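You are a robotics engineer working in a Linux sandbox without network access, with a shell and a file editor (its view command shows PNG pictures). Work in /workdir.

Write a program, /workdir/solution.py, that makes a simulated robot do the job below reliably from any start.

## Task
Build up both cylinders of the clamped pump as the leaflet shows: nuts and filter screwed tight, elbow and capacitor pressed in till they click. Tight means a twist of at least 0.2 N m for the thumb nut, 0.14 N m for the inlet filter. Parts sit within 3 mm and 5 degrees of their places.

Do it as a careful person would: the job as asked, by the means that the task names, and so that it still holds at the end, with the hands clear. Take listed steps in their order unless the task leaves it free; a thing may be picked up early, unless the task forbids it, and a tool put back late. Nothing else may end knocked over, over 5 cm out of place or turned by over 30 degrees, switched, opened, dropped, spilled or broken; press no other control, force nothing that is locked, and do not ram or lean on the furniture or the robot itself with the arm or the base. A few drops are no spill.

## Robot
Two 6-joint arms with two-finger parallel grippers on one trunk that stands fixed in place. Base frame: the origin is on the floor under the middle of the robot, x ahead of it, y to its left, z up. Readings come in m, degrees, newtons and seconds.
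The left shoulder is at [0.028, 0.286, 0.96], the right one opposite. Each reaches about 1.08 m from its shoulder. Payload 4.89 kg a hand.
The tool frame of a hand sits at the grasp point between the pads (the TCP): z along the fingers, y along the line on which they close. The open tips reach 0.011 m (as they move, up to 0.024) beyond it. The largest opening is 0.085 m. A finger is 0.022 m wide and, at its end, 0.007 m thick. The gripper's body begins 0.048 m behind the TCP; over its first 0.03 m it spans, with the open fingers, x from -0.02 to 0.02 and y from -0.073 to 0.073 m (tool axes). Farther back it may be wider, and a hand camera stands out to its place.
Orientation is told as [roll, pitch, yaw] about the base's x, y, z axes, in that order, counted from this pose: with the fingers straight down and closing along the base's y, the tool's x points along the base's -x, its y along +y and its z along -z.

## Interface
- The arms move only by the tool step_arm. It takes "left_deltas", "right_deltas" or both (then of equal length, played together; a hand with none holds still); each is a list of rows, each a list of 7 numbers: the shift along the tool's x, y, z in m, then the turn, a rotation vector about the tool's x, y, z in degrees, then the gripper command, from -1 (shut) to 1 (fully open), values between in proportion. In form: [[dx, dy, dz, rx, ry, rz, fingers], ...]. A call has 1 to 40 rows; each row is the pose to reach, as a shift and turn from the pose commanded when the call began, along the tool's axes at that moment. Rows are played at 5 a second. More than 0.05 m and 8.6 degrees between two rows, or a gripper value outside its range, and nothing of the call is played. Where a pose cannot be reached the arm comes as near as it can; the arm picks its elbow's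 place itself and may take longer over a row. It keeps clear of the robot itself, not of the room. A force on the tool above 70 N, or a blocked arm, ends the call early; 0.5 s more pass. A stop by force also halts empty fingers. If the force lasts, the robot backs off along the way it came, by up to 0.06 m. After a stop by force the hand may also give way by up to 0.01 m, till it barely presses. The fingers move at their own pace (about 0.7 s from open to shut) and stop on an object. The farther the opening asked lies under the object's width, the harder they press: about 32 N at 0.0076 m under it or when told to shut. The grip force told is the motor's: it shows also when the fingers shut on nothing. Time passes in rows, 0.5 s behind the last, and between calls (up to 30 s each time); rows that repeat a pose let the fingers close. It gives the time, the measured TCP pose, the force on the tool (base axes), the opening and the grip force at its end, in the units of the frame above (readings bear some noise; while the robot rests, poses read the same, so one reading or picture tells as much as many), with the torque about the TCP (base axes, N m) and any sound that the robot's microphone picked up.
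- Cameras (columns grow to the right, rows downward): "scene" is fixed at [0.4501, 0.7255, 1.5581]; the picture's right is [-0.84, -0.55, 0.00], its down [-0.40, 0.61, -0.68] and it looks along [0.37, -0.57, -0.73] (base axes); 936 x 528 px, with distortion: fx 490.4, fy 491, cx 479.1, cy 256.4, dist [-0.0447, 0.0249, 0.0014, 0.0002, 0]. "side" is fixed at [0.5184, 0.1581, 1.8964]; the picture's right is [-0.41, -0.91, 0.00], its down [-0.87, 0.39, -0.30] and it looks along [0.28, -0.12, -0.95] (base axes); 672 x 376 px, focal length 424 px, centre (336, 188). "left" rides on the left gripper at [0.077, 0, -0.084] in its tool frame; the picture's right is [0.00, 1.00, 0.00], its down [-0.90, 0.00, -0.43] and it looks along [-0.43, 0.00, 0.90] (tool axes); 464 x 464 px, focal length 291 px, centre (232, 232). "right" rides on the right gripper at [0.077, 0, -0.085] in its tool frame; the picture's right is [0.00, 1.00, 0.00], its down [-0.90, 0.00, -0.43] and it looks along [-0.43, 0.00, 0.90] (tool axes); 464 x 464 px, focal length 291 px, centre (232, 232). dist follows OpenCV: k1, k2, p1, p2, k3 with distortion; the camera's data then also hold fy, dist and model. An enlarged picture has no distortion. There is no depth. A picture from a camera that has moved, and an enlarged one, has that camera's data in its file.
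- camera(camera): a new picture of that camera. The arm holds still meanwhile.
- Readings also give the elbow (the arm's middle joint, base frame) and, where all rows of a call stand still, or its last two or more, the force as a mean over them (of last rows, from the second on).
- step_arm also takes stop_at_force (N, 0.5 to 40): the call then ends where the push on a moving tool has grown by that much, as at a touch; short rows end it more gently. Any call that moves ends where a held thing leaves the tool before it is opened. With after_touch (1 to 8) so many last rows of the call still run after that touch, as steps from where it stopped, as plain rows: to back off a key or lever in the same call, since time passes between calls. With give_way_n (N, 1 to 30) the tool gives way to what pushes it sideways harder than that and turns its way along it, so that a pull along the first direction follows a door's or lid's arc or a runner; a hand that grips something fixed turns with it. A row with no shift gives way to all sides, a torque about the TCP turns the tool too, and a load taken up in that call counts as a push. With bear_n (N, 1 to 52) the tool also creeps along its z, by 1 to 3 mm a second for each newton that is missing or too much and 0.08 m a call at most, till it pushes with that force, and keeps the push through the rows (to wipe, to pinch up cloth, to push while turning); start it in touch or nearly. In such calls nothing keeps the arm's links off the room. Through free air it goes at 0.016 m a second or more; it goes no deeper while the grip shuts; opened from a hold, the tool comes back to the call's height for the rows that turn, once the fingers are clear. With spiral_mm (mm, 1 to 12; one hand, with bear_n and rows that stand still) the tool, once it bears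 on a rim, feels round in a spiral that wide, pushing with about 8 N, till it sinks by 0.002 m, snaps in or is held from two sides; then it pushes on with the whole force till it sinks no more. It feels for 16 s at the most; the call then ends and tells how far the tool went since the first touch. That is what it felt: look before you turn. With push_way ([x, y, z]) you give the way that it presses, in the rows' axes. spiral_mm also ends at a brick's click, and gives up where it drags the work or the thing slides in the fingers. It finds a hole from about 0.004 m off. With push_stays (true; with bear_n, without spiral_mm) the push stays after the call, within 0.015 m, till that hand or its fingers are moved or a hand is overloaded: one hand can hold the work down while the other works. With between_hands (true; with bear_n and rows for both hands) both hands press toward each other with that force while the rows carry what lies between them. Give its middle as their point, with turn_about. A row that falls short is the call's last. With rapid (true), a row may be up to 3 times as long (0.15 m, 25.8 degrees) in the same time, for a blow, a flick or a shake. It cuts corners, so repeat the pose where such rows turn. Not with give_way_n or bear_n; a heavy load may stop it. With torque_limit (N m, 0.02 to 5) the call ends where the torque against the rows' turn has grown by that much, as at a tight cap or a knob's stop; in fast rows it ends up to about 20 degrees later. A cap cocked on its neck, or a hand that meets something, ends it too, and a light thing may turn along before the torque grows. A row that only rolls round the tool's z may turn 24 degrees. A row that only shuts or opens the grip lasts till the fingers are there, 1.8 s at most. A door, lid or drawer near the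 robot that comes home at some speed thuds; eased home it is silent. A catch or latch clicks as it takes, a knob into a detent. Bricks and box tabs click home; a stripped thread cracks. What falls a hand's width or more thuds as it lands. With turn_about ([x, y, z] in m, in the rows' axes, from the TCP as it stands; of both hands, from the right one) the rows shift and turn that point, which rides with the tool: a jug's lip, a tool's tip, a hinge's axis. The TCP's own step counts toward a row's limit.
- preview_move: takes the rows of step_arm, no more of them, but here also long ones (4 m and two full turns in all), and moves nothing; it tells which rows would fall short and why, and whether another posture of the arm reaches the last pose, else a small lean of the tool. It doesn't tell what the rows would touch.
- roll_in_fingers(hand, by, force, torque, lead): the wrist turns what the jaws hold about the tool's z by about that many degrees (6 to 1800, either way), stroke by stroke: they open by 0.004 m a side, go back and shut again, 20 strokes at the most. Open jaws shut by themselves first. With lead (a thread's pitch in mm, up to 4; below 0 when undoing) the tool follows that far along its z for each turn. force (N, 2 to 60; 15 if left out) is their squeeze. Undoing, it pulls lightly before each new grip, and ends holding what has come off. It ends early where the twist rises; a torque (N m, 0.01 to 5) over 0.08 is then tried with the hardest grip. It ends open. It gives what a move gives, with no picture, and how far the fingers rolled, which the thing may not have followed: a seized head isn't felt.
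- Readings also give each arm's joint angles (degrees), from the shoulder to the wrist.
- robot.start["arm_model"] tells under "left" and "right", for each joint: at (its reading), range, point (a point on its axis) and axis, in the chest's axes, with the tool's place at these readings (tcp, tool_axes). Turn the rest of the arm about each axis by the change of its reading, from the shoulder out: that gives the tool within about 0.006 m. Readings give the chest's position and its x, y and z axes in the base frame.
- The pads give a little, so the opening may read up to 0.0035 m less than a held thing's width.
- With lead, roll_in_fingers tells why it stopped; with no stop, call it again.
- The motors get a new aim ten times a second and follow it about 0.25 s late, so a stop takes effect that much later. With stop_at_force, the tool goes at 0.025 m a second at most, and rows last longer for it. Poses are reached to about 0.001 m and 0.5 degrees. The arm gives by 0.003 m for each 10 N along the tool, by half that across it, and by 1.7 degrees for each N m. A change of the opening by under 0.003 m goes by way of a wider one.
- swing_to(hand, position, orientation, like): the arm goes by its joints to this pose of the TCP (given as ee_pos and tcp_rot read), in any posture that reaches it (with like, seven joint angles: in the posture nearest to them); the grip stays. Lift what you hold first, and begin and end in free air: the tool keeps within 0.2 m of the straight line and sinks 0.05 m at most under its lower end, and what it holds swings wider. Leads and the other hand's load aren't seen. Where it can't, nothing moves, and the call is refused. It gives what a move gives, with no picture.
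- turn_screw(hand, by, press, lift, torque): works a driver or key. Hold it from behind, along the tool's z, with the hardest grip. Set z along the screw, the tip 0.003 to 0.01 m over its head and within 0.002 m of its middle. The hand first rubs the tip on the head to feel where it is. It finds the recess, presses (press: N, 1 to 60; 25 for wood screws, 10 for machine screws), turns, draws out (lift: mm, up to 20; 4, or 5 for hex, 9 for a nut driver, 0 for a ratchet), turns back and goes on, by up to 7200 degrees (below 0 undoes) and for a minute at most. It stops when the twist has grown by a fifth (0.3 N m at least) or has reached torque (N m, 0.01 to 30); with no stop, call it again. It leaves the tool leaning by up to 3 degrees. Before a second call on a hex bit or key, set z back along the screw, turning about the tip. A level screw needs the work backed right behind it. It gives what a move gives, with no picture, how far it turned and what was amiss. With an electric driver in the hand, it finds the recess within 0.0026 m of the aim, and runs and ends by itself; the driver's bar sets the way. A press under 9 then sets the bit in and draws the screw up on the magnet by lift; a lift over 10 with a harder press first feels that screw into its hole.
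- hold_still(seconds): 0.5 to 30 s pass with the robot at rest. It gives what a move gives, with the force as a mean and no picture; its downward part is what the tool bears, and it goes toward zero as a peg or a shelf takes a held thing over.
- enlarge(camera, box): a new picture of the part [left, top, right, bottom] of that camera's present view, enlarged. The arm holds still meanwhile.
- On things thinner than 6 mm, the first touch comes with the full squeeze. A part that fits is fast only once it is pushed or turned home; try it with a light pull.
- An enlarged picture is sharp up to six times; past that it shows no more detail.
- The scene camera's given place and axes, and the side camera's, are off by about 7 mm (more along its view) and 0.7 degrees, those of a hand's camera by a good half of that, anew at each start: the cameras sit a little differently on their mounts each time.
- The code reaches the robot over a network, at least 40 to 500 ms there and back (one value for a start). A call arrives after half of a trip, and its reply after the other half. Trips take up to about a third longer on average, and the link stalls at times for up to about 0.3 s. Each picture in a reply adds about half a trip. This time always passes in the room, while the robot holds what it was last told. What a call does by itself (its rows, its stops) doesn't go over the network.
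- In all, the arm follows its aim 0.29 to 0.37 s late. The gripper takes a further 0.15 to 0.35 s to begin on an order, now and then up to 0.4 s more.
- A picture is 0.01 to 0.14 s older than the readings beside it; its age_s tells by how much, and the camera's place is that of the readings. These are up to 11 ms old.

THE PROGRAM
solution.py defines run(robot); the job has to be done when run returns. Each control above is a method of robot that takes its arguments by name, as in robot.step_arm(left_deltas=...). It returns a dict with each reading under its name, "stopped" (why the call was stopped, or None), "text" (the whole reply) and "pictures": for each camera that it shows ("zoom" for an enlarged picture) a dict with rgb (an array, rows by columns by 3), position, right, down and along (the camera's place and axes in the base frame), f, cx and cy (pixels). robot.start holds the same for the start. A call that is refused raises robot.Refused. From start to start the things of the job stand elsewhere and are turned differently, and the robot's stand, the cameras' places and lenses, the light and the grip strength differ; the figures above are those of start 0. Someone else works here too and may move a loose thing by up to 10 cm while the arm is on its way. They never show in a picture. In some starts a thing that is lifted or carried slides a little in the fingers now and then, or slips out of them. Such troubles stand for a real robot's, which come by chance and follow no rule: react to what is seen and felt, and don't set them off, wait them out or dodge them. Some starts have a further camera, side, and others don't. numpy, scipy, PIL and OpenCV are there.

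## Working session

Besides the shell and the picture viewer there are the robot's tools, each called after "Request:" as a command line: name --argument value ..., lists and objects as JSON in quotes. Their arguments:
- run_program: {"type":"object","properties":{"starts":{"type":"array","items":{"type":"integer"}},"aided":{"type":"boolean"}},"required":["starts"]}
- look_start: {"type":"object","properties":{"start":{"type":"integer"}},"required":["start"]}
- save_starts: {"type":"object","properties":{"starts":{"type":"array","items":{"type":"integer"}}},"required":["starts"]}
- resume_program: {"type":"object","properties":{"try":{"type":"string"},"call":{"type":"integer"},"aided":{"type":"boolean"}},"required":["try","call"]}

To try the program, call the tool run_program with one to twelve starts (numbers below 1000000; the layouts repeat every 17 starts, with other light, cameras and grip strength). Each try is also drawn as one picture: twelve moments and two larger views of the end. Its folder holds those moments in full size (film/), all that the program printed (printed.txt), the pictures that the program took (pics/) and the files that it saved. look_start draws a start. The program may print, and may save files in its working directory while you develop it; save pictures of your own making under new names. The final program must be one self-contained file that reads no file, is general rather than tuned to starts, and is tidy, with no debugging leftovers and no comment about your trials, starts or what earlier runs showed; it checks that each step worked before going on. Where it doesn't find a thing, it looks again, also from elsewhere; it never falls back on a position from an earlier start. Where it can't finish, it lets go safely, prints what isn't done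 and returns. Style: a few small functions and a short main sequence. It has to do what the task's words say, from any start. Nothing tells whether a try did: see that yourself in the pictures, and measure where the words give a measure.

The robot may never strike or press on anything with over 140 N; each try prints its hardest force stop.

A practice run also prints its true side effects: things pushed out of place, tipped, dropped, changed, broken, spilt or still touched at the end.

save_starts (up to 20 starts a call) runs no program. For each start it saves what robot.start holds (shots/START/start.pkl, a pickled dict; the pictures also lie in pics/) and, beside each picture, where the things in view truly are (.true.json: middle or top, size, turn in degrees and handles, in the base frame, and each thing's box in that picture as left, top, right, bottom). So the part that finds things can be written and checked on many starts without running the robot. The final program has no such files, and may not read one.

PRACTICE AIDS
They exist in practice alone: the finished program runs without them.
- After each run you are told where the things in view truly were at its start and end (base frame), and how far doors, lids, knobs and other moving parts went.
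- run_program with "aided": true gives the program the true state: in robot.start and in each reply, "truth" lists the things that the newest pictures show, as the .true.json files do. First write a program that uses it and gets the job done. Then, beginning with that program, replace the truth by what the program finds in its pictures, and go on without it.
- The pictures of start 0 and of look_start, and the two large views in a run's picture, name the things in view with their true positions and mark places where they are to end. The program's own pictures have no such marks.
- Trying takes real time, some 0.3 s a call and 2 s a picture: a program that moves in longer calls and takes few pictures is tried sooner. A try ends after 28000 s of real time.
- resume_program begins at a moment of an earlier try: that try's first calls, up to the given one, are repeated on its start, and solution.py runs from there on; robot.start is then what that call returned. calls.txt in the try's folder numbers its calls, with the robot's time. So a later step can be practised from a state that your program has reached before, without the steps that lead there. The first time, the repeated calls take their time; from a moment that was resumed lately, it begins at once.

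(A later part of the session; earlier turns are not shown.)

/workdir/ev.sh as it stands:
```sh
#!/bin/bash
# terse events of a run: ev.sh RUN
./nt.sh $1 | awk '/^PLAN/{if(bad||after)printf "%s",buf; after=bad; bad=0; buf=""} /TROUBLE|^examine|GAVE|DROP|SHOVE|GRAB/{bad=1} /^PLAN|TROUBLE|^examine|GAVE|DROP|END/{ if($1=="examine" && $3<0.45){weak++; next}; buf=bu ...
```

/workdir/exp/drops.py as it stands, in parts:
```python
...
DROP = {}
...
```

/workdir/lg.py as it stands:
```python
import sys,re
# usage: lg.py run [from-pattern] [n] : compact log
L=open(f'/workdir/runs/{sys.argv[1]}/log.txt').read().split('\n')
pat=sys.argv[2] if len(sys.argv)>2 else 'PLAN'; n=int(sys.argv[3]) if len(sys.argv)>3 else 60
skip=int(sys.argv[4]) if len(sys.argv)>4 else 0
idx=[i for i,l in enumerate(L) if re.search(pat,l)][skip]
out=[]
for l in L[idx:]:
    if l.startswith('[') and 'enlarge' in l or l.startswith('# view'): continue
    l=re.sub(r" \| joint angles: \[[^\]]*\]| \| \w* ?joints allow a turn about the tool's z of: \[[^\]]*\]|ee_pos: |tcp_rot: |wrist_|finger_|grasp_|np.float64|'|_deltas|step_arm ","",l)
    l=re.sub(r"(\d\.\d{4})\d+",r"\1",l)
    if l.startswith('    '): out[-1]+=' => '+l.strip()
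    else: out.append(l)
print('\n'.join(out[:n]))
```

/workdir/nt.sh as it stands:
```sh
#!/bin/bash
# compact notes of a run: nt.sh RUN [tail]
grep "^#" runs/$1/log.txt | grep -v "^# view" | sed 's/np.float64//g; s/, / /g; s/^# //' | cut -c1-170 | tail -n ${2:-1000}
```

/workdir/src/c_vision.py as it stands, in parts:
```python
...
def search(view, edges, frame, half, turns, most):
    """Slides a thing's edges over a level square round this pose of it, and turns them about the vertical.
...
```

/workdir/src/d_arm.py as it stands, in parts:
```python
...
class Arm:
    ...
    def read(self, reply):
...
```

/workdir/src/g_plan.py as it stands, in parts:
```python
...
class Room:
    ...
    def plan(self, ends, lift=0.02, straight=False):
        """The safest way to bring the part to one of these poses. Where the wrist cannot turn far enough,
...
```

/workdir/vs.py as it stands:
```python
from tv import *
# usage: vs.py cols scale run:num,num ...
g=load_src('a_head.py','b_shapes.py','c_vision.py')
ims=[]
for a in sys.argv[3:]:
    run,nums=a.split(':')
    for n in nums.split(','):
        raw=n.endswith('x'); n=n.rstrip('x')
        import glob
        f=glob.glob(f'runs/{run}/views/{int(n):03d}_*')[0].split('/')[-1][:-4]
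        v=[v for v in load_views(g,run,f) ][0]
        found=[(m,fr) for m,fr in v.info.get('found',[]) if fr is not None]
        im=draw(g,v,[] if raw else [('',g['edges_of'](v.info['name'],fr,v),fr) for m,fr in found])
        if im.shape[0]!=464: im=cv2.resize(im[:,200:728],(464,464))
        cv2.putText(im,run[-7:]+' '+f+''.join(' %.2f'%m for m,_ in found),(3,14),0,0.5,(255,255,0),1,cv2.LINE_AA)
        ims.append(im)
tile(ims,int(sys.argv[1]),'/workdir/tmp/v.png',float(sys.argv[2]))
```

```bash
cd /workdir && for r in 30 31; do echo "== $r"; ./ev.sh 029_start$r; done
```

```text
== 30
PLAN capacitor right 0.6 seat lean 7 8 [0.56 -0.242 0.72] tilt 0 0 155.7
DROP capacitor 0.106 [-137.0 94.0 99.0]
TROUBLE the fingers have no hold on the capacitor
examine capacitor 0.961 [0.61 -0.298 0.72] tilt 0.0 low 0.0 
PLAN capacitor right 0.6 seat lean 7 8 [0.61 -0.298 0.72] tilt 0 0 209.4
PLAN plate right 0.4 seat lean 0 0 [0.913 -0.356 0.72] tilt 0 0 373.3
DROP plate 0.114 [121.0 51.0 233.0]
TROUBLE the fingers have no hold on the plate
examine plate 1.034 [0.860 -0.349 0.72] tilt 0.000 low 0.0 TRUE [0 0 1] t0
PLAN plate right 0.5 seat lean 0 0 [0.623 -0.666 0.72] tilt 0 0 423.8
PLAN plate right 1.0 seat lean 7 8 [0.86 -0.35 0.72] tilt 0 0 487.6
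DROP plate 0.061 [55.0 -15.0 235.0]
TROUBLE the fingers have no hold on the plate
(5 weak) examine plate 0.500 [0.714 -0.399 0.833] tilt 89.999 low 0.070 TRUE [15 65 53] t0
examine plate 0.508 [0.711 -0.392 0.838] tilt 87.839 low 0.074 TRUE [18 58 47] t0
(4 weak) examine plate 0.771 [1.057 -0.400 0.736] tilt 160.950 low -0.001 TRUE [0 0 2] t160
PLAN plate right 26.0 STOP lean 29 68 [1.058 -0.4 0.737] tilt 161 90 751.5
TROUBLE the hand met something on its way to the plate
PLAN plate right 10.3 GRAB lean 30 30 [1.058 -0.399 0.737] tilt 161 161 775.4
examine plate 0.739 [0.619 -0.196 0.738] tilt 159.186 low -0.000 TRUE [0 0 0] t160
examine plate 0.845 [0.619 -0.197 0.738] tilt 159.354 low -0.000 TRUE [0 0 0] t160
PLAN plate right 22.8 STOP lean 42 52 [0.619 -0.197 0.739] tilt 159 90 853.8
TROUBLE the hand met something on its way to the plate
PLAN plate right 23.9 STOP lean 30 68 [0.619 -0.197 0.739] tilt 159 90 876.0
TROUBLE the hand met something on its way to the plate
PLAN plate right 24.8 STOP lean 30 68 [0.619 -0.197 0.738] tilt 159 90 893.5
TROUBLE the hand met something on its way to the plate
PLAN plate right 0.0 GRAB lean 0 0 [0.619 -0.196 0.738] tilt 159 159 917.1
PLAN plate left 23.3 STOP lean 42 52 [0.596 0.177 0.739] tilt 159 90 116.4
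TROUBLE the hand met something on its way to the plate
PLAN plate left 24.2 STOP lean 30 68 [0.595 0.177 0.739] tilt 159 90 994.8
TROUBLE the hand met something on its way to the plate
PLAN plate left 25.0 STOP lean 30 68 [0.595 0.177 0.739] tilt 159 90 1012.3
TROUBLE the hand met something on its way to the plate
PLAN plate right 0.0 GRAB lean 0 0 [0.596 0.177 0.739] tilt 159 159 975.0
PLAN plate right 22.4 STOP lean 42 52 [0.623 0.204 0.739] tilt 159 90 1083.7
TROUBLE the hand met something on its way to the plate
GAVE UP the plate did not go on
END 4 1043.9 1109.0
== 31
PLAN elbow right 9.2 STOP lean 15 15 [0.978 -0.112 0.72] tilt 0 0 130.4
examine elbow 0.814 [0.654 -0.733 0.727] tilt 90.000 low -0.0 
PLAN capacitor right 0.6 seat lean 7 8 [0.898 -0.272 0.72] tilt 0 0 202.0
DROP capacitor 0.114 [27.0 -67.0 263.0]
TROUBLE the fingers have no hold on the capacitor
(2 weak) examine capacitor 0.452 [0.816 -0.173 0.861] tilt 0.0 low 0.141 
(3 weak) examine capacitor 0.557 [0.871 -0.169 0.859] tilt 8.116 low 0.138 
(8 weak) GAVE UP the capacitor was not found
PLAN sleeve right 1.7 seat lean 8 7 [0.887 -0.158 0.72] tilt 0 0 626.0
DROP sleeve 0.032 [31.0 39.0 252.0]
TROUBLE the fingers have no hold on the sleeve
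(9 weak) examine sleeve 0.465 [0.734 -0.150 0.895] tilt 89.999 low 0.150 TRUE [252 -38 -159] t0
(3 weak) examine sleeve 1.083 [0.987 -0.035 0.719] tilt 0.000 low -0.0 TRUE [-1 0 0] t0
PLAN sleeve right 2.8 seat lean 15 15 [0.986 -0.205 0.72] tilt 0 0 890.8
PLAN sleeve left 8.4 seat lean 38 38 [0.988 -0.035 0.72] tilt 0 0 636.5
DROP sleeve 0.039 [33.0 -21.0 252.0]
TROUBLE the fingers have no hold on the sleeve
(3 weak) examine sleeve 0.467 [0.714 -0.120 0.910] tilt 90.0 low 0.166 TRUE [77 20 -52] t0
(5 weak) examine sleeve 0.461 [0.826 -0.070 0.789] tilt 90.000 low 0.044 TRUE [-52 -14 70] t0
(4 weak) examine sleeve 0.477 [0.892 -0.506 0.746] tilt 91.414 low 0.000 TRUE [-101 440 113] t0
examine sleeve 1.072 [0.989 -0.030 0.719] tilt 0.000 low 0.0 TRUE [0 0 0] t180
PLAN sleeve left 8.5 seat lean 38 38 [0.99 -0.031 0.72] tilt 0 0 1135.1
PLAN plate left 0.5 seat lean 7 8 [0.621 -0.074 0.72] tilt 0 0 1338.1
DROP plate 0.124 [-133.0 72.0 224.0]
TROUBLE the fingers have no hold on the plate
examine plate 0.958 [0.681 -0.081 0.727] tilt 10.671 low -0.000 TRUE [0 0 1] t11
PLAN plate right 0.7 seat lean 0 0 [0.67 -0.375 0.72] tilt 0 0 1290.4
PLAN plate right 0.7 seat lean 18 8 [0.681 -0.081 0.728] tilt 11 0 1444.7
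DROP plate 0.085 [-62.0 9.0 230.0]
TROUBLE the fingers have no hold on the plate
(2 weak) examine plate 0.531 [0.766 -0.149 0.870] tilt 89.999 low 0.107 TRUE [33 65 15] t0
(1 weak) examine plate 0.458 [0.693 -0.155 0.762] tilt 89.999 low 0.0 TRUE [87 70 123] t0
examine plate 0.467 [0.76 -0.157 0.843] tilt 87.430 low 0.080 TRUE [20 72 42] t0
examine plate 0.532 [0.775 -0.152 0.835] tilt 89.999 low 0.072 TRUE [24 67 51] t0
(4 weak) examine plate 0.461 [0.690 -0.123 0.762] tilt 90.0 low -0.0 TRUE [90 38 123] t0
(3 weak) examine plate 0.484 [1.058 -0.047 0.777] tilt 69.278 low 0.017 TRUE [-277 -37 105] t0
(1 weak) examine plate 0.827 [0.89 -0.524 0.742] tilt 179.999 low 0.004 TRUE [-100 440 153] t0
PLAN plate right 21.5 STOP lean 37 53 [0.89 -0.525 0.743] tilt 180 90 1822.6
(12 weak) examine plate 0.463 [0.690 -0.148 0.762] tilt 89.999 low -0.0 TRUE [90 64 123] t0
(1 weak) examine plate 0.517 [0.763 -0.149 0.877] tilt 89.999 low 0.114 TRUE [36 65 9] t0
examine plate 0.511 [0.764 -0.151 0.833] tilt 86.512 low 0.069 TRUE [16 66 52] t0
(7 weak) examine plate 0.481 [1.042 -0.060 0.767] tilt 89.999 low 0.004 TRUE [-262 -24 119] t0
examine plate 0.512 [1.067 -0.059 0.798] tilt 116.920 low 0.035 TRUE [-269 -26 91] t0
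(1 weak) examine plate 0.747 [0.874 0.217 0.743] tilt 179.999 low 0.004 TRUE [-85 -303 152] t0
PLAN plate left 2.3 GRAB lean 15 15 [0.875 0.218 0.743] tilt 180 180 2398.6
(12 weak) examine plate 0.473 [1.071 -0.038 0.765] tilt 115.693 low 0.001 TRUE [-273 -47 125] t0
(3 weak) examine plate 0.453 [0.690 -0.152 0.764] tilt 86.082 low 0.000 TRUE [90 67 121] t0
(1 weak) examine plate 0.509 [0.690 -0.154 0.777] tilt 89.999 low 0.014 TRUE [90 69 109] t0
(12 weak) GAVE UP the plate was not found
END 4 2769.0 3013.1
```

```bash
cd /workdir && cat > t41.py <<'E'
import glob,re
for f in sorted(glob.glob('runs/0*/log.txt')):
    L=open(f).read().split('\n'); plan=''; drop=False; n=0; out=[]; pump=None
    for l in L:
        if l.startswith('# pump'): pump=eval(re.search(r'\[.*?\]',l)[0])
        if l.startswith('# PLAN'): plan=l[7:30]; drop=False; n+=1
        if l.startswith('# DROP'): drop=True
        if 'left the tool' in l and l.startswith('[') and not drop:
            p=eval(re.search(r'ee_pos: (\[.*?\])',l)[1])
            out.append('%s h%d d%s'%(plan.split()[0],(p[2]-0.72)*1e3,'%d'%(1e3*((p[0]-pump[0])**2+(p[1]-pump[1])**2)**.5) if pump else '?'))
    if n>3: print(f[5:-8],n,out)
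E
python t41.py
```

```text
011_start0 7 []
011_start8 5 []
013_start0 6 []
013_start8 20 []
017_start0 13 []
017_start1001 7 []
017_start1015 5 []
017_start5 24 []
017_start8 7 []
017_start9 21 []
021_start0 18 []
021_start10 15 []
021_start1001 11 []
021_start1015 17 []
021_start12 18 []
021_start8 16 []
025_start1 28 []
025_start2 23 []
025_start3 21 []
025_start4 23 []
026_start10 13 []
026_start11 43 []
026_start6 27 []
026_start7 39 []
027_start17 23 []
027_start22 6 []
027_start29 20 []
027_start33 24 []
028_start22 5 []
029_start25 37 []
029_start26 10 []
029_start30 18 []
029_start31 11 []
```

```bash
cd /workdir && grep -m2 "left the tool" runs/027_start22/log.txt | cut -c1-500; sed -i "s/if 'left the tool' in l and l.startswith('\[') and not drop/if 'left the tool' in l and l.startswith('  ') and not drop/" t41.py; python t41.py
```

```text
    clock: 471.8 | ee_pos: [0.7884, -0.1779, 0.9535] | tcp_rot: [-0.3, 0.0, 0.5] | wrist_force: [-0.6, 0.3, 0.6] | torque: [0.06, -0.01, 0.02] | finger_gap: 0.0 | grasp_force: 22.1 | joint angles: [8.4, 40.2, 0.0, 62.8, 103.0, 90.3, 8.0] | right joints allow a turn about the tool's z of: [160.0, -180.0] | heard: thud | stopped in row 8 (right hand): the held thing left the tool; the commanded pose is now the measured one
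# TROUBLE the right arm did not arrive (stopped in row 8 (right hand): the held thing left the tool; the commanded pose is now the measured one)
011_start0 7 []
011_start8 5 []
013_start0 6 []
013_start8 20 []
017_start0 13 []
017_start1001 7 ['sleeve h62 d171', 'plate h259 d70']
017_start1015 5 ['nut h122 d144', 'sleeve h242 d64']
017_start5 24 ['nut h301 d166']
017_start8 7 []
017_start9 21 []
021_start0 18 ['keeper h235 d64', 'outlet h68 d309', 'outlet h80 d219']
021_start10 15 []
021_start1001 11 ['reed h26 d172', 'reed h237 d67']
021_start1015 17 ['filter h92 d190', 'nut h174 d128']
021_start12 18 []
021_start8 16 []
025_start1 28 ['pipe h122 d328', 'pipe h32 d208', 'pipe h32 d210']
025_start2 23 []
025_start3 21 []
025_start4 23 ['plate h54 d326']
026_start10 13 []
026_start11 43 ['nut h191 d165']
026_start6 27 ['gasket h215 d170', 'gasket h41 d227', 'gasket h41 d224', 'inlet h243 d69']
026_start7 39 []
027_start17 23 ['plate h54 d254', 'elbow h254 d104']
027_start22 6 ['plate h233 d77']
027_start29 20 []
027_start33 24 []
028_start22 5 ['plate h59 d?', 'plate h63 d?']
029_start25 37 []
029_start26 10 []
029_start30 18 []
029_start31 11 []
```

```bash
cd /workdir && ./nt.sh 029_start26 | grep -n "SHOVE" ; grep -n "SHOVE" runs/029_start26/log.txt | cut -c1-100; python lg.py 029_start26 "SHOVE" 14 | cut -c1-330;  grep -A60 "SHOVE" runs/029_start26/log.txt | grep "^# view" | head -8; grep -A400 "DROP gasket" runs/029_start25/log.txt | grep "^# view" | head -14 | tr '\n' ' '; grep -B12 "examine plate 0.764" runs/029_start26/log.txt | grep "^# view"
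```

```text
90:PLAN plate right 24.1 SHOVE lean 22 22 [0.659 -0.333 0.843] tilt 150 150 533.4
605:# PLAN plate right 24.1 SHOVE lean 22 22 [0.659, -0.333, 0.843] tilt 150 150 533.4
# PLAN plate right 24.1 SHOVE lean 22 22 [0.659, -0.333, 0.843] tilt 150 150 533.4
[258] {right: 12 rows, last [0.0545, -0.1012, 0.0601, -22.9713, -25.0107, 27.7853, -1.0]} => clock: 552.1 | [0.6257, -0.3886, 0.9436] | [21.5, -5.4, -31.1] | force: [0.3, 0.4, 0.4] | torque: [-0.03, -0.04, 0.0] | gap: 0.0 | force: 21.2
[259] {right: 6 rows, last [0.0055, -0.0195, 0.0509, 0.0882, -0.0668, -0.054, -1.0]} => clock: 554.0 | [0.6255, -0.3874, 0.8892] | [21.1, -5.7, -31.1] | force: [-0.5, 0.8, 0.0] | torque: [-0.03, -0.02, -0.03] | gap: 0.0 | force: 21.5
[260] {right: 18 rows, last [0.0037, 0.0008, 0.0347, 0.0, 0.0, -0.0, -1.0], stop_at_force: 5} => clock: 558.3 | [0.6325, -0.3753, 0.8583] | [21.1, -5.7, -31.1] | force: [-1.4, 0.4, 0.1] | torque: [0.01, 0.0, -0.02] | gap: 0.0 | force: 22.3
[261] {right: 11 rows, last [0.0007, 0.0373, 0.0145, 0.0, 0.0, -0.0, -1.0], stop_at_force: 12} => clock: 561.2 | [0.6517, -0.3422, 0.8584] | [20.9, -5.7, -31.1] | force: [-4.2, -5.5, 3.7] | torque: [-0.08, 0.13, 0.04] | gap: 0.0 | force: 22.3
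[262] {right: 5 rows, last [-0.0034, -0.0, -0.0348, 0.0, 0.0, 0.0, -1.0]} => clock: 562.9 | [0.6461, -0.3517, 0.8905] | [21.1, -5.7, -31.1] | force: [-0.1, -0.2, 0.6] | torque: [0.0, 0.01, 0.01] | gap: 0.0 | force: 21.9
[263] {right: 2 rows, last [-0.0053, 0.0199, -0.051, 0.0, 0.0, -0.0, -1.0]} => clock: 564.0 | [0.6457, -0.3511, 0.9461] | [21.1, -5.7, -31.1] | force: [1.3, -0.4, -0.6] | torque: [0.02, -0.03, 0.01] | gap: 0.0 | force: 22.4
# done TRUE [-29, -26, -6] t117
# still [0.13, 0.05] [0.2, -0.8, 0.2, 0.2, -0.1, -0.4]
[265] {right: 12 rows, last [-0.0493, 0.1228, -0.0279, 21.877, 23.1127, -39.1568, -1.0]} => clock: 567.4 | [0.7349, -0.2827, 1.0194] | [0.1, 10.7, 11.3] | force: [-0.5, 0.9, -0.5] | torque: [-0.01, -0.04, 0.03] | gap: 0.0 | force: 21.8
[267] {right: 9 rows, last [0.0934, -0.0967, 0.0406, -29.8926, -32.7335, -8.5132, -1.0]} => clock: 570.2 | [0.657, -0.3966, 0.9968] | [30.9, -23.0, 11.0] | force: [0.0, 0.9, -0.5] | torque: [0.04, 0.01, -0.01] | gap: 0.0 | force: 22.0
# examine plate 0.3199 [0.7296, -0.3573, 0.7629] tilt 90.0004 low -0.0 TRUE [-86, 37, 66] t117
[269] {right: 10 rows, last [-0.0715, 0.0398, 0.1175, 29.9585, 32.6583, 8.7905, -1.0]} => clock: 578.2 | [0.736, -0.2859, 0.9498] | [0.1, 10.6, 11.0] | force: [0.0, -0.9, -0.1] | torque: [-0.04, 0.01, -0.01] | gap: 0.0 | force: 22.1
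# guess plate 0.5862 [0.7297, -0.3507, 0.7629] tilt 90.0
# view 75 done plate
# view 76 examine plate
# view 77 examine plate
# view 78 track plate
# view 79 examine plate
# view 80 examine plate
# view 81 track plate
# view 82 examine plate
# view 81 trouble # view 82 done gasket # view 83 examine gasket # view 84 examine gasket # view 85 track gasket # view 86 track gasket # view 87 track gasket # view 88 track gasket # view 89 track gasket # view 90 examine gasket # view 91 examine gasket # view 92 track gasket # view 93 track gasket # view 94 track gasket # view 67 track plate
# view 68 examine plate
# view 69 examine plate
```

```bash
cd /workdir && python vs.py 4 0.8 029_start26:68x,69x,76x,77x,78x,81x 029_start25:81x,83x,84x,85x,86x,88x
```

```text
(no output)
```

View /workdir/tmp/v.png

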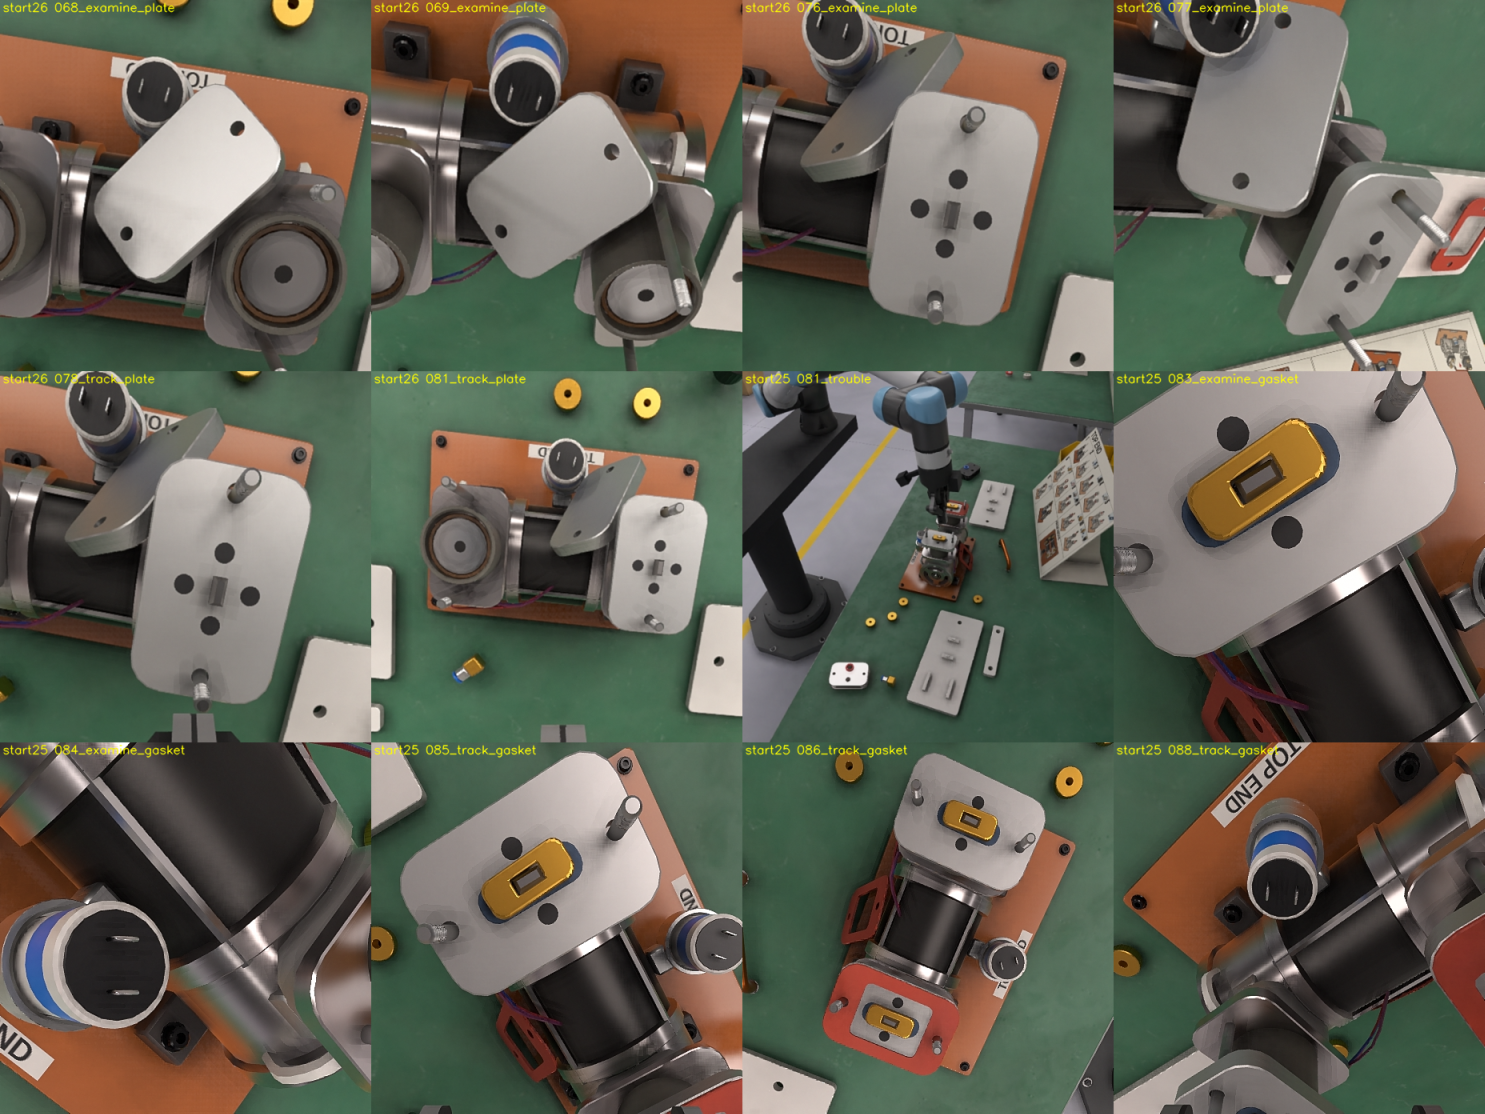

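```bash
cd /workdir && python lg.py 029_start25 "PLAN inlet head right 8.8" 34 | cut -c1-300 | grep -v "^# guess"; echo; python lg.py 029_start25 "PLAN elbow right 6.6" 42 | cut -c1-330 | tail -n 30
```

```text
# PLAN inlet head right 8.8 seat lean 75 15 [0.582, 0.121, 0.763] tilt 90 0 807.3
[497] {left: 16 rows, last [0.4069, 0.3812, 0.0715, 11.9197, -43.698, -28.4422, 0.5059]} => clock: 994.8 | [0.4797, 0.6202, 1.0994] | [0.1, 0.2, 0.1] | force: [0.5, 0.1, -0.1] | torque: [0.0, 0.01, 0.01] | gap: 0.0638 | force: 0.1
[498] {right: 21 rows, last [-0.058, 0.5465, 0.059, 62.459, -6.0711, -99.3407, 0.5059]} => clock: 999.6 | [0.536, -0.0733, 1.0415] | [-42.9, 37.3, 93.3] | force: [0.2, -0.5, -0.9] | torque: [0.01, -0.01, 0.03] | gap: 0.0641 | force: 0.0
[499] {right: 12 rows, last [-0.2766, -0.0107, 0.0395, 7.399, 19.7883, -41.086, 0.5059]} => clock: 1001.0 | [0.5475, 0.0243, 1.0323] | [-37.0, 56.6, 107.9] | force: [0.6, -0.1, -0.1] | torque: [0.05, 0.0, 0.0] | gap: 0.0641 | force: 0.0 | right hand out of reach, approached as far as the arm can: ro
# not arrived [0.1814, 0.1016, -0.0021, -2.1205, -10.943, 21.587]
[500] {right: 5 rows, last [-0.2026, -0.0289, 0.0369, 2.1205, 10.943, -21.587, 0.5059]} => clock: 1001.9 | [0.5474, 0.0241, 1.0308] | [-37.1, 56.6, 107.9] | force: [-0.1, 0.1, 1.6] | torque: [-0.02, 0.04, 0.0] | gap: 0.0641 | force: 0.0 | right hand out of reach, approached as far as the arm can: ro
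# not arrived [0.18, 0.1018, -0.0017, -2.022, -10.9241, 21.5964]
# TROUBLE the right arm did not arrive (None)
[501] camera {camera: scene} => taken
[502] {right: 5 rows, last [0.0302, -0.0, -0.0177, -0.0, -0.0, -0.0, 0.5059]} => clock: 1003.7 | [0.5383, 0.0169, 1.0641] | [-37.1, 56.5, 107.9] | force: [-0.5, 0.5, 0.2] | torque: [0.01, 0.01, 0.02] | gap: 0.0641 | force: 0.1
[503] {right: 2 rows, last [0.0459, -0.0183, -0.0241, 0.0, 0.0, -0.0, 0.5059]} => clock: 1004.8 | [0.5383, 0.017, 1.1186] | [-37.0, 56.5, 108.0] | force: [0.6, -0.3, -0.5] | torque: [0.04, -0.01, -0.02] | gap: 0.0641 | force: 0.0
# done TRUE [1, 0, 0] t90
# still [0.43, 0.0] [-0.6, -0.0, -1.6, -0.1, -0.7, -0.0]
[505] {right: 21 rows, last [-0.2228, -0.0976, 0.0645, -67.3212, -24.2034, 65.7168, 0.5059]} => clock: 1009.8 | [0.6092, 0.1757, 0.9376] | [-0.1, 10.5, 46.9] | force: [0.0, 0.8, 0.0] | torque: [0.02, -0.01, -0.02] | gap: 0.0641 | force: 0.0
[507] {right: 8 rows, last [0.0948, -0.0002, 0.0105, -0.1667, -29.9906, -0.2627, 0.5059]} => clock: 1012.3 | [0.5456, 0.106, 0.9428] | [0.1, -19.3, 47.0] | force: [-0.5, -0.9, -0.1] | torque: [-0.01, -0.06, 0.02] | gap: 0.0641 | force: 0.0
# examine inlet head 0.8371 [0.5636, 0.1323, 0.7631] tilt 90.0002 low -0.0 TRUE [-3, 2, 0] t90
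# PLAN inlet head right 5.7 seat lean 38 53 [0.564, 0.132, 0.763] tilt 90 0 1012.3
[509] {right: 21 rows, last [-0.0218, -0.0205, 0.051, -12.5428, 47.4692, 79.7009, 0.5059]} => clock: 1024.8 | [0.5873, 0.1198, 0.9035] | [0.0, 37.5, -30.4] | force: [-0.5, -0.1, -0.1] | torque: [0.0, -0.03, 0.02] | gap: 0.0641 | force: 0.0
[510] {right: 1 rows, last [-0.0237, -0.0003, 0.0313, -0.1017, 0.0001, 0.1325, 0.5059]} => clock: 1025.7 | [0.5873, 0.1196, 0.8636] | [-0.1, 37.5, -30.7] | force: [-0.8, -0.9, 0.5] | torque: [-0.01, 0.05, -0.02] | gap: 0.0641 | force: 0.1
# find inlet head ((0.3), [-21.9, 12.2, -0.0], (-0.0)) ((0.18), [0.2, -0.4, -0.0], (0.0))
# still [0.7, 0.0] [0.2, 0.0, 0.4, -0.0, -0.0, 0.0]
# TROUBLE the inlet head is not where it was
[512] camera {camera: scene} => taken
[513] {right: 5 rows, last [0.0213, 0.0, -0.0278, 0.0, -0.0, 0.0, 0.5059]} => clock: 1027.7 | [0.5852, 0.1182, 0.898] | [-0.1, 37.5, -31.0] | force: [-0.1, 0.8, -0.7] | torque: [0.03, 0.02, 0.03] | gap: 0.0641 | force: 0.1
[514] {right: 2 rows, last [0.0335, -0.0, -0.0436, -0.0, 0.0, 0.0, 0.5059]} => clock: 1028.8 | [0.5872, 0.1174, 0.9532] | [0.0, 37.4, -31.0] | force: [0.7, 0.1, -0.3] | torque: [0.0, 0.02, -0.02] | gap: 0.0641 | force: 0.0
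# done TRUE [-3, 2, 0] t90
# still [0.69, 0.03] [0.0, 0.0, 0.2, 0.1, 0.1, 0.0]
[516] {right: 19 rows, last [-0.0072, 0.0604, 0.0155, 31.4904, -22.4391, -71.4891, 0.5059]} => clock: 1033.5 | [0.6118, 0.173, 0.9363] | [0.3, 10.5, 46.8] | force: [0.7, 0.6, -0.4] | torque: [-0.01, 0.03, 0.0] | gap: 0.0641 | force: 0.0
[518] {right: 8 rows, last [0.0946, -0.0003, 0.0101, 0.0375, -29.9906, -0.2033, 0.5059]} => clock: 1035.9 | [0.5475, 0.1032, 0.9438] | [0.3, -19.4, 46.9] | force: [0.4, 0.0, -0.3] | torque: [0.02, -0.02, -0.01] | gap: 0.0641 | force: 0.1
# examine inlet head 0.947 [0.5828, 0.1211, 0.7631] tilt 90.0002 low -0.0 TRUE [0, 0, 0] t90
# PLAN inlet head right 9.4 STOP lean 45 45 [0.583, 0.121, 0.763] tilt 90 0 1035.9
[520] {right: 21 rows, last [-0.0152, 0.0127, 0.05, 42.0057, -21.6623, 66.2155, 0.5059]} => clock: 1049.3 | [0.5587, 0.134, 0.903] | [0.2, -45.0, -31.2] | force: [-1.0, 0.6, -0.4] | torque: [-0.01, 0.0, 0.02] | gap: 0.0641 | force: 0.0
[521] {right: 1 rows, last [0.0279, 0.0003, 0.0282, -0.0069, 0.0001, -0.1069, 0.5059]} => clock: 1050.2 | [0.558, 0.1337, 0.8637] | [0.2, -45.0, -31.1] | force: [0.6, 0.1, 0.3] | torque: [0.0, 0.0, -0.04] | gap: 0.0641 | force: 0.0
# find inlet head ((0.92), [0.5, -0.8, -0.1], (-0.0))

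# in hand elbow 0.5493 [-8.5, 0.3, -0.5, -0.0, -1.4, 0.0] 
[988] {right: 21 rows, last [0.1995, -0.0115, -0.0575, -18.502, -44.3196, -69.4854, -1.0]} => clock: 3089.3 | [0.7194, -0.2378, 0.9626] | [28.6, -27.2, -33.5] | force: [-0.7, -0.5, 0.4] | torque: [0.02, 0.02, 0.0] | gap: 0.0278 | force: 20.8
[989] {right: 6 rows, last [0.0306, 0.0434, 0.0031, 5.8618, -18.6663, -30.8766, -1.0]} => clock: 3091.2 | [0.7112, -0.186, 0.9643] | [0.2, -54.0, -0.4] | force: [1.0, -0.6, -0.9] | torque: [0.02, 0.05, 0.02] | gap: 0.0278 | force: 21.1
# in hand elbow 0.5031 [-0.3, 0.0, 0.4, -0.0, -0.1, 0.0] 
# at [-0.0, 0.9, 24.5, -0.1, 0.0, -0.1] [1.0, -0.6, -0.9] []
[991] {right: 1 rows, last [0.0003, 0.0003, -0.0002, 0.0252, -0.0394, -0.0884, -1.0]} => clock: 3092.1 | [0.7112, -0.1853, 0.9639] | [0.3, -53.9, -0.5] | force: [0.4, -1.4, -0.3] | torque: [-0.02, -0.01, 0.01] | gap: 0.0278 | force: 20.9
[992] {right: 3 rows, last [0.0102, 0.0003, 0.0074, -0.0, 0.0, 0.0, -1.0], stop_at_force: 6} => clock: 3093.4 | [0.712, -0.184, 0.9519] | [0.3, -53.9, -0.5] | force: [-0.1, -0.2, 0.4] | torque: [0.0, 0.0, 0.01] | gap: 0.0278 | force: 20.9
[993] {right: 1 rows, last [-0.0, 0.0, 0.0, 0.0, 0.0, -0.0, -1.0]} => clock: 3094.2 | [0.7121, -0.1841, 0.952] | [0.3, -53.9, -0.5] | force: [0.0, -0.6, -0.6] | mean force: [-0.13, -0.06, -0.02] | torque: [-0.02, 0.01, -0.02] | gap: 0.0278 | force: 20.8
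[994] {right: 1 rows, last [0.0011, -0.0009, -0.0003, -0.0, 0.0, 0.0, -1.0]} => clock: 3095.1 | [0.7112, -0.1854, 0.9508] | [0.3, -53.9, -0.5] | force: [0.4, 0.2, -1.3] | torque: [0.02, 0.04, -0.02] | gap: 0.0278 | force: 21.1
[995] {right: 1 rows, last [-0.0004, 0.0004, -0.0003, -0.0, 0.0, 0.0, -1.0]} => clock: 3095.9 | [0.7111, -0.1843, 0.9519] | [0.3, -53.9, -0.5] | force: [-0.1, -0.4, 0.1] | torque: [-0.02, 0.02, 0.03] | gap: 0.0278 | force: 20.8
[996] {right: 1 rows, last [0.0004, -0.0007, 0.0004, -0.0, 0.0, 0.0, -1.0]} => clock: 3096.7 | [0.7102, -0.1845, 0.9506] | [0.3, -53.9, -0.5] | force: [0.2, -0.3, -0.6] | torque: [0.02, 0.01, -0.05] | gap: 0.0278 | force: 20.7
[997] {right: 1 rows, last [-0.0012, -0.0005, 0.0004, -0.0, 0.0, 0.0, -1.0]} => clock: 3097.6 | [0.7116, -0.1856, 0.9517] | [0.3, -53.9, -0.5] | force: [0.9, -0.4, -0.3] | torque: [0.02, 0.01, -0.01] | gap: 0.0278 | force: 20.9
# at [-0.4, 0.5, 11.9, -0.2, -0.1, -0.1] [0.9, -0.4, -0.3] []
[998] {right: 7 rows, last [0.0058, 0.0006, 0.0037, -0.0, 0.0, 0.0, -1.0], stop_at_force: 3} => clock: 3099.5 | [0.7105, -0.186, 0.9482] | [0.3, -54.0, -0.5] | force: [0.5, 0.4, -0.2] | torque: [0.01, -0.03, 0.01] | gap: 0.0278 | force: 20.7 | stopped in row 7 (right hand): the force on the tool changed by as much as was asked; 
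# at [0.7, 0.9, 8.4, -0.2, 0.0, -0.1] [0.5, 0.4, -0.2] []
[999] {right: 3 rows, last [0.0, -0.0, -0.0, 0.0, 0.0, -0.0, -1.0], bear_n: 10, push_way: [0.8086, 0.0005, 0.5882], spiral_mm: 3} => clock: 3116.8 | [0.711, -0.1819, 0.9476] | [-0.3, -54.3, -0.7] | force: [-2.1, 0.1, 8.9] | mean force: [-0.43, -0.16, 7.68] | torque: [-0.03, -0.07, 0.04] | gap: 0.0278 | force: 20.8 | the right to
# at [-0.1, -2.6, 7.9, 0.1, 0.3, -0.8] [-0.43, -0.16, 7.68] []
# at [-0.1, -2.6, 7.9, 0.1, 0.3, -0.8] [-0.43, -0.16, 7.68] []
# at [-0.1, -2.6, 7.9, 0.1, 0.3, -0.8] [-0.43, -0.16, 7.68] []
# at [-0.1, -2.6, 7.9, 0.1, 0.3, -0.8] [-0.43, -0.16, 7.68] []
# TROUBLE once the elbow did not click
[1000] {right: 4 rows, last [-0.0129, -0.0, -0.0093, -0.0, 0.0, 0.0, -1.0], stop_at_force: 12} => clock: 3118.3 | [0.7125, -0.1827, 0.9596] | [-0.3, -54.3, 0.2] | force: [-0.5, -0.8, -0.5] | torque: [-0.04, 0.01, 0.02] | gap: 0.0278 | force: 21.2
# in hand elbow 0.514 [-0.0, -0.0, -0.0, -0.0, -0.0, 0.0] 
[1002] {right: 2 rows, last [-0.0001, -0.0031, 0.0002, -0.6975, 0.3032, -0.3635, -1.0]} => clock: 3119.7 | [0.7134, -0.1853, 0.9604] | [0.2, -53.7, 0.7] | force: [0.2, -0.2, -0.5] | torque: [0.0, 0.05, 0.01] | gap: 0.0278 | force: 20.5
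# in hand elbow 0.5056 [0.0, -0.0, -0.0, -0.0, -0.0, 0.0] 
# at [-1.9, -0.3, 20.4, -0.2, -0.3, 1.0] [0.2, -0.2, -0.5] []
[1004] {right: 1 rows, last [0.0025, 0.0, 0.0018, 0.0156, -0.0221, -0.0157, -1.0]} => clock: 3120.7 | [0.7126, -0.1865, 0.9572] | [0.2, -53.7, 0.7] | force: [-0.2, 0.1, -1.7] | torque: [0.01, -0.01, 0.0] | gap: 0.0278 | force: 21.1
[1005] {right: 1 rows, last [-0.0018, 0.0015, -0.003, -0.0, 0.0, -0.0, -1.0]} => clock: 3121.5 | [0.7112, -0.185, 0.9602] | [0.2, -53.7, 0.7] | force: [0.4, 0.4, -0.4] | torque: [0.02, -0.02, 0.02] | gap: 0.0278 | force: 20.5
[1006] {right: 2 rows, last [0.0072, 0.0, 0.0052, -0.0, 0.0, -0.0, -1.0], stop_at_force: 6} => clock: 3122.6 | [0.7112, -0.1848, 0.9508] | [0.2, -53.7, 0.7] | force: [0.2, -0.4, -0.2] | torque: [0.02, 0.02, -0.01] | gap: 0.0278 | force: 20.3
[1007] {right: 1 rows, last [0.0, -0.0, -0.0, -0.0, -0.0, -0.0, -1.0]} => clock: 3123.4 | [0.7112, -0.1848, 0.951] | [0.2, -53.7, 0.7] | force: [-0.7, 0.2, 0.0] | mean force: [-0.12, 0.25, -0.16] | torque: [0.02, -0.02, -0.02] | gap: 0.0278 | force: 21.1
```

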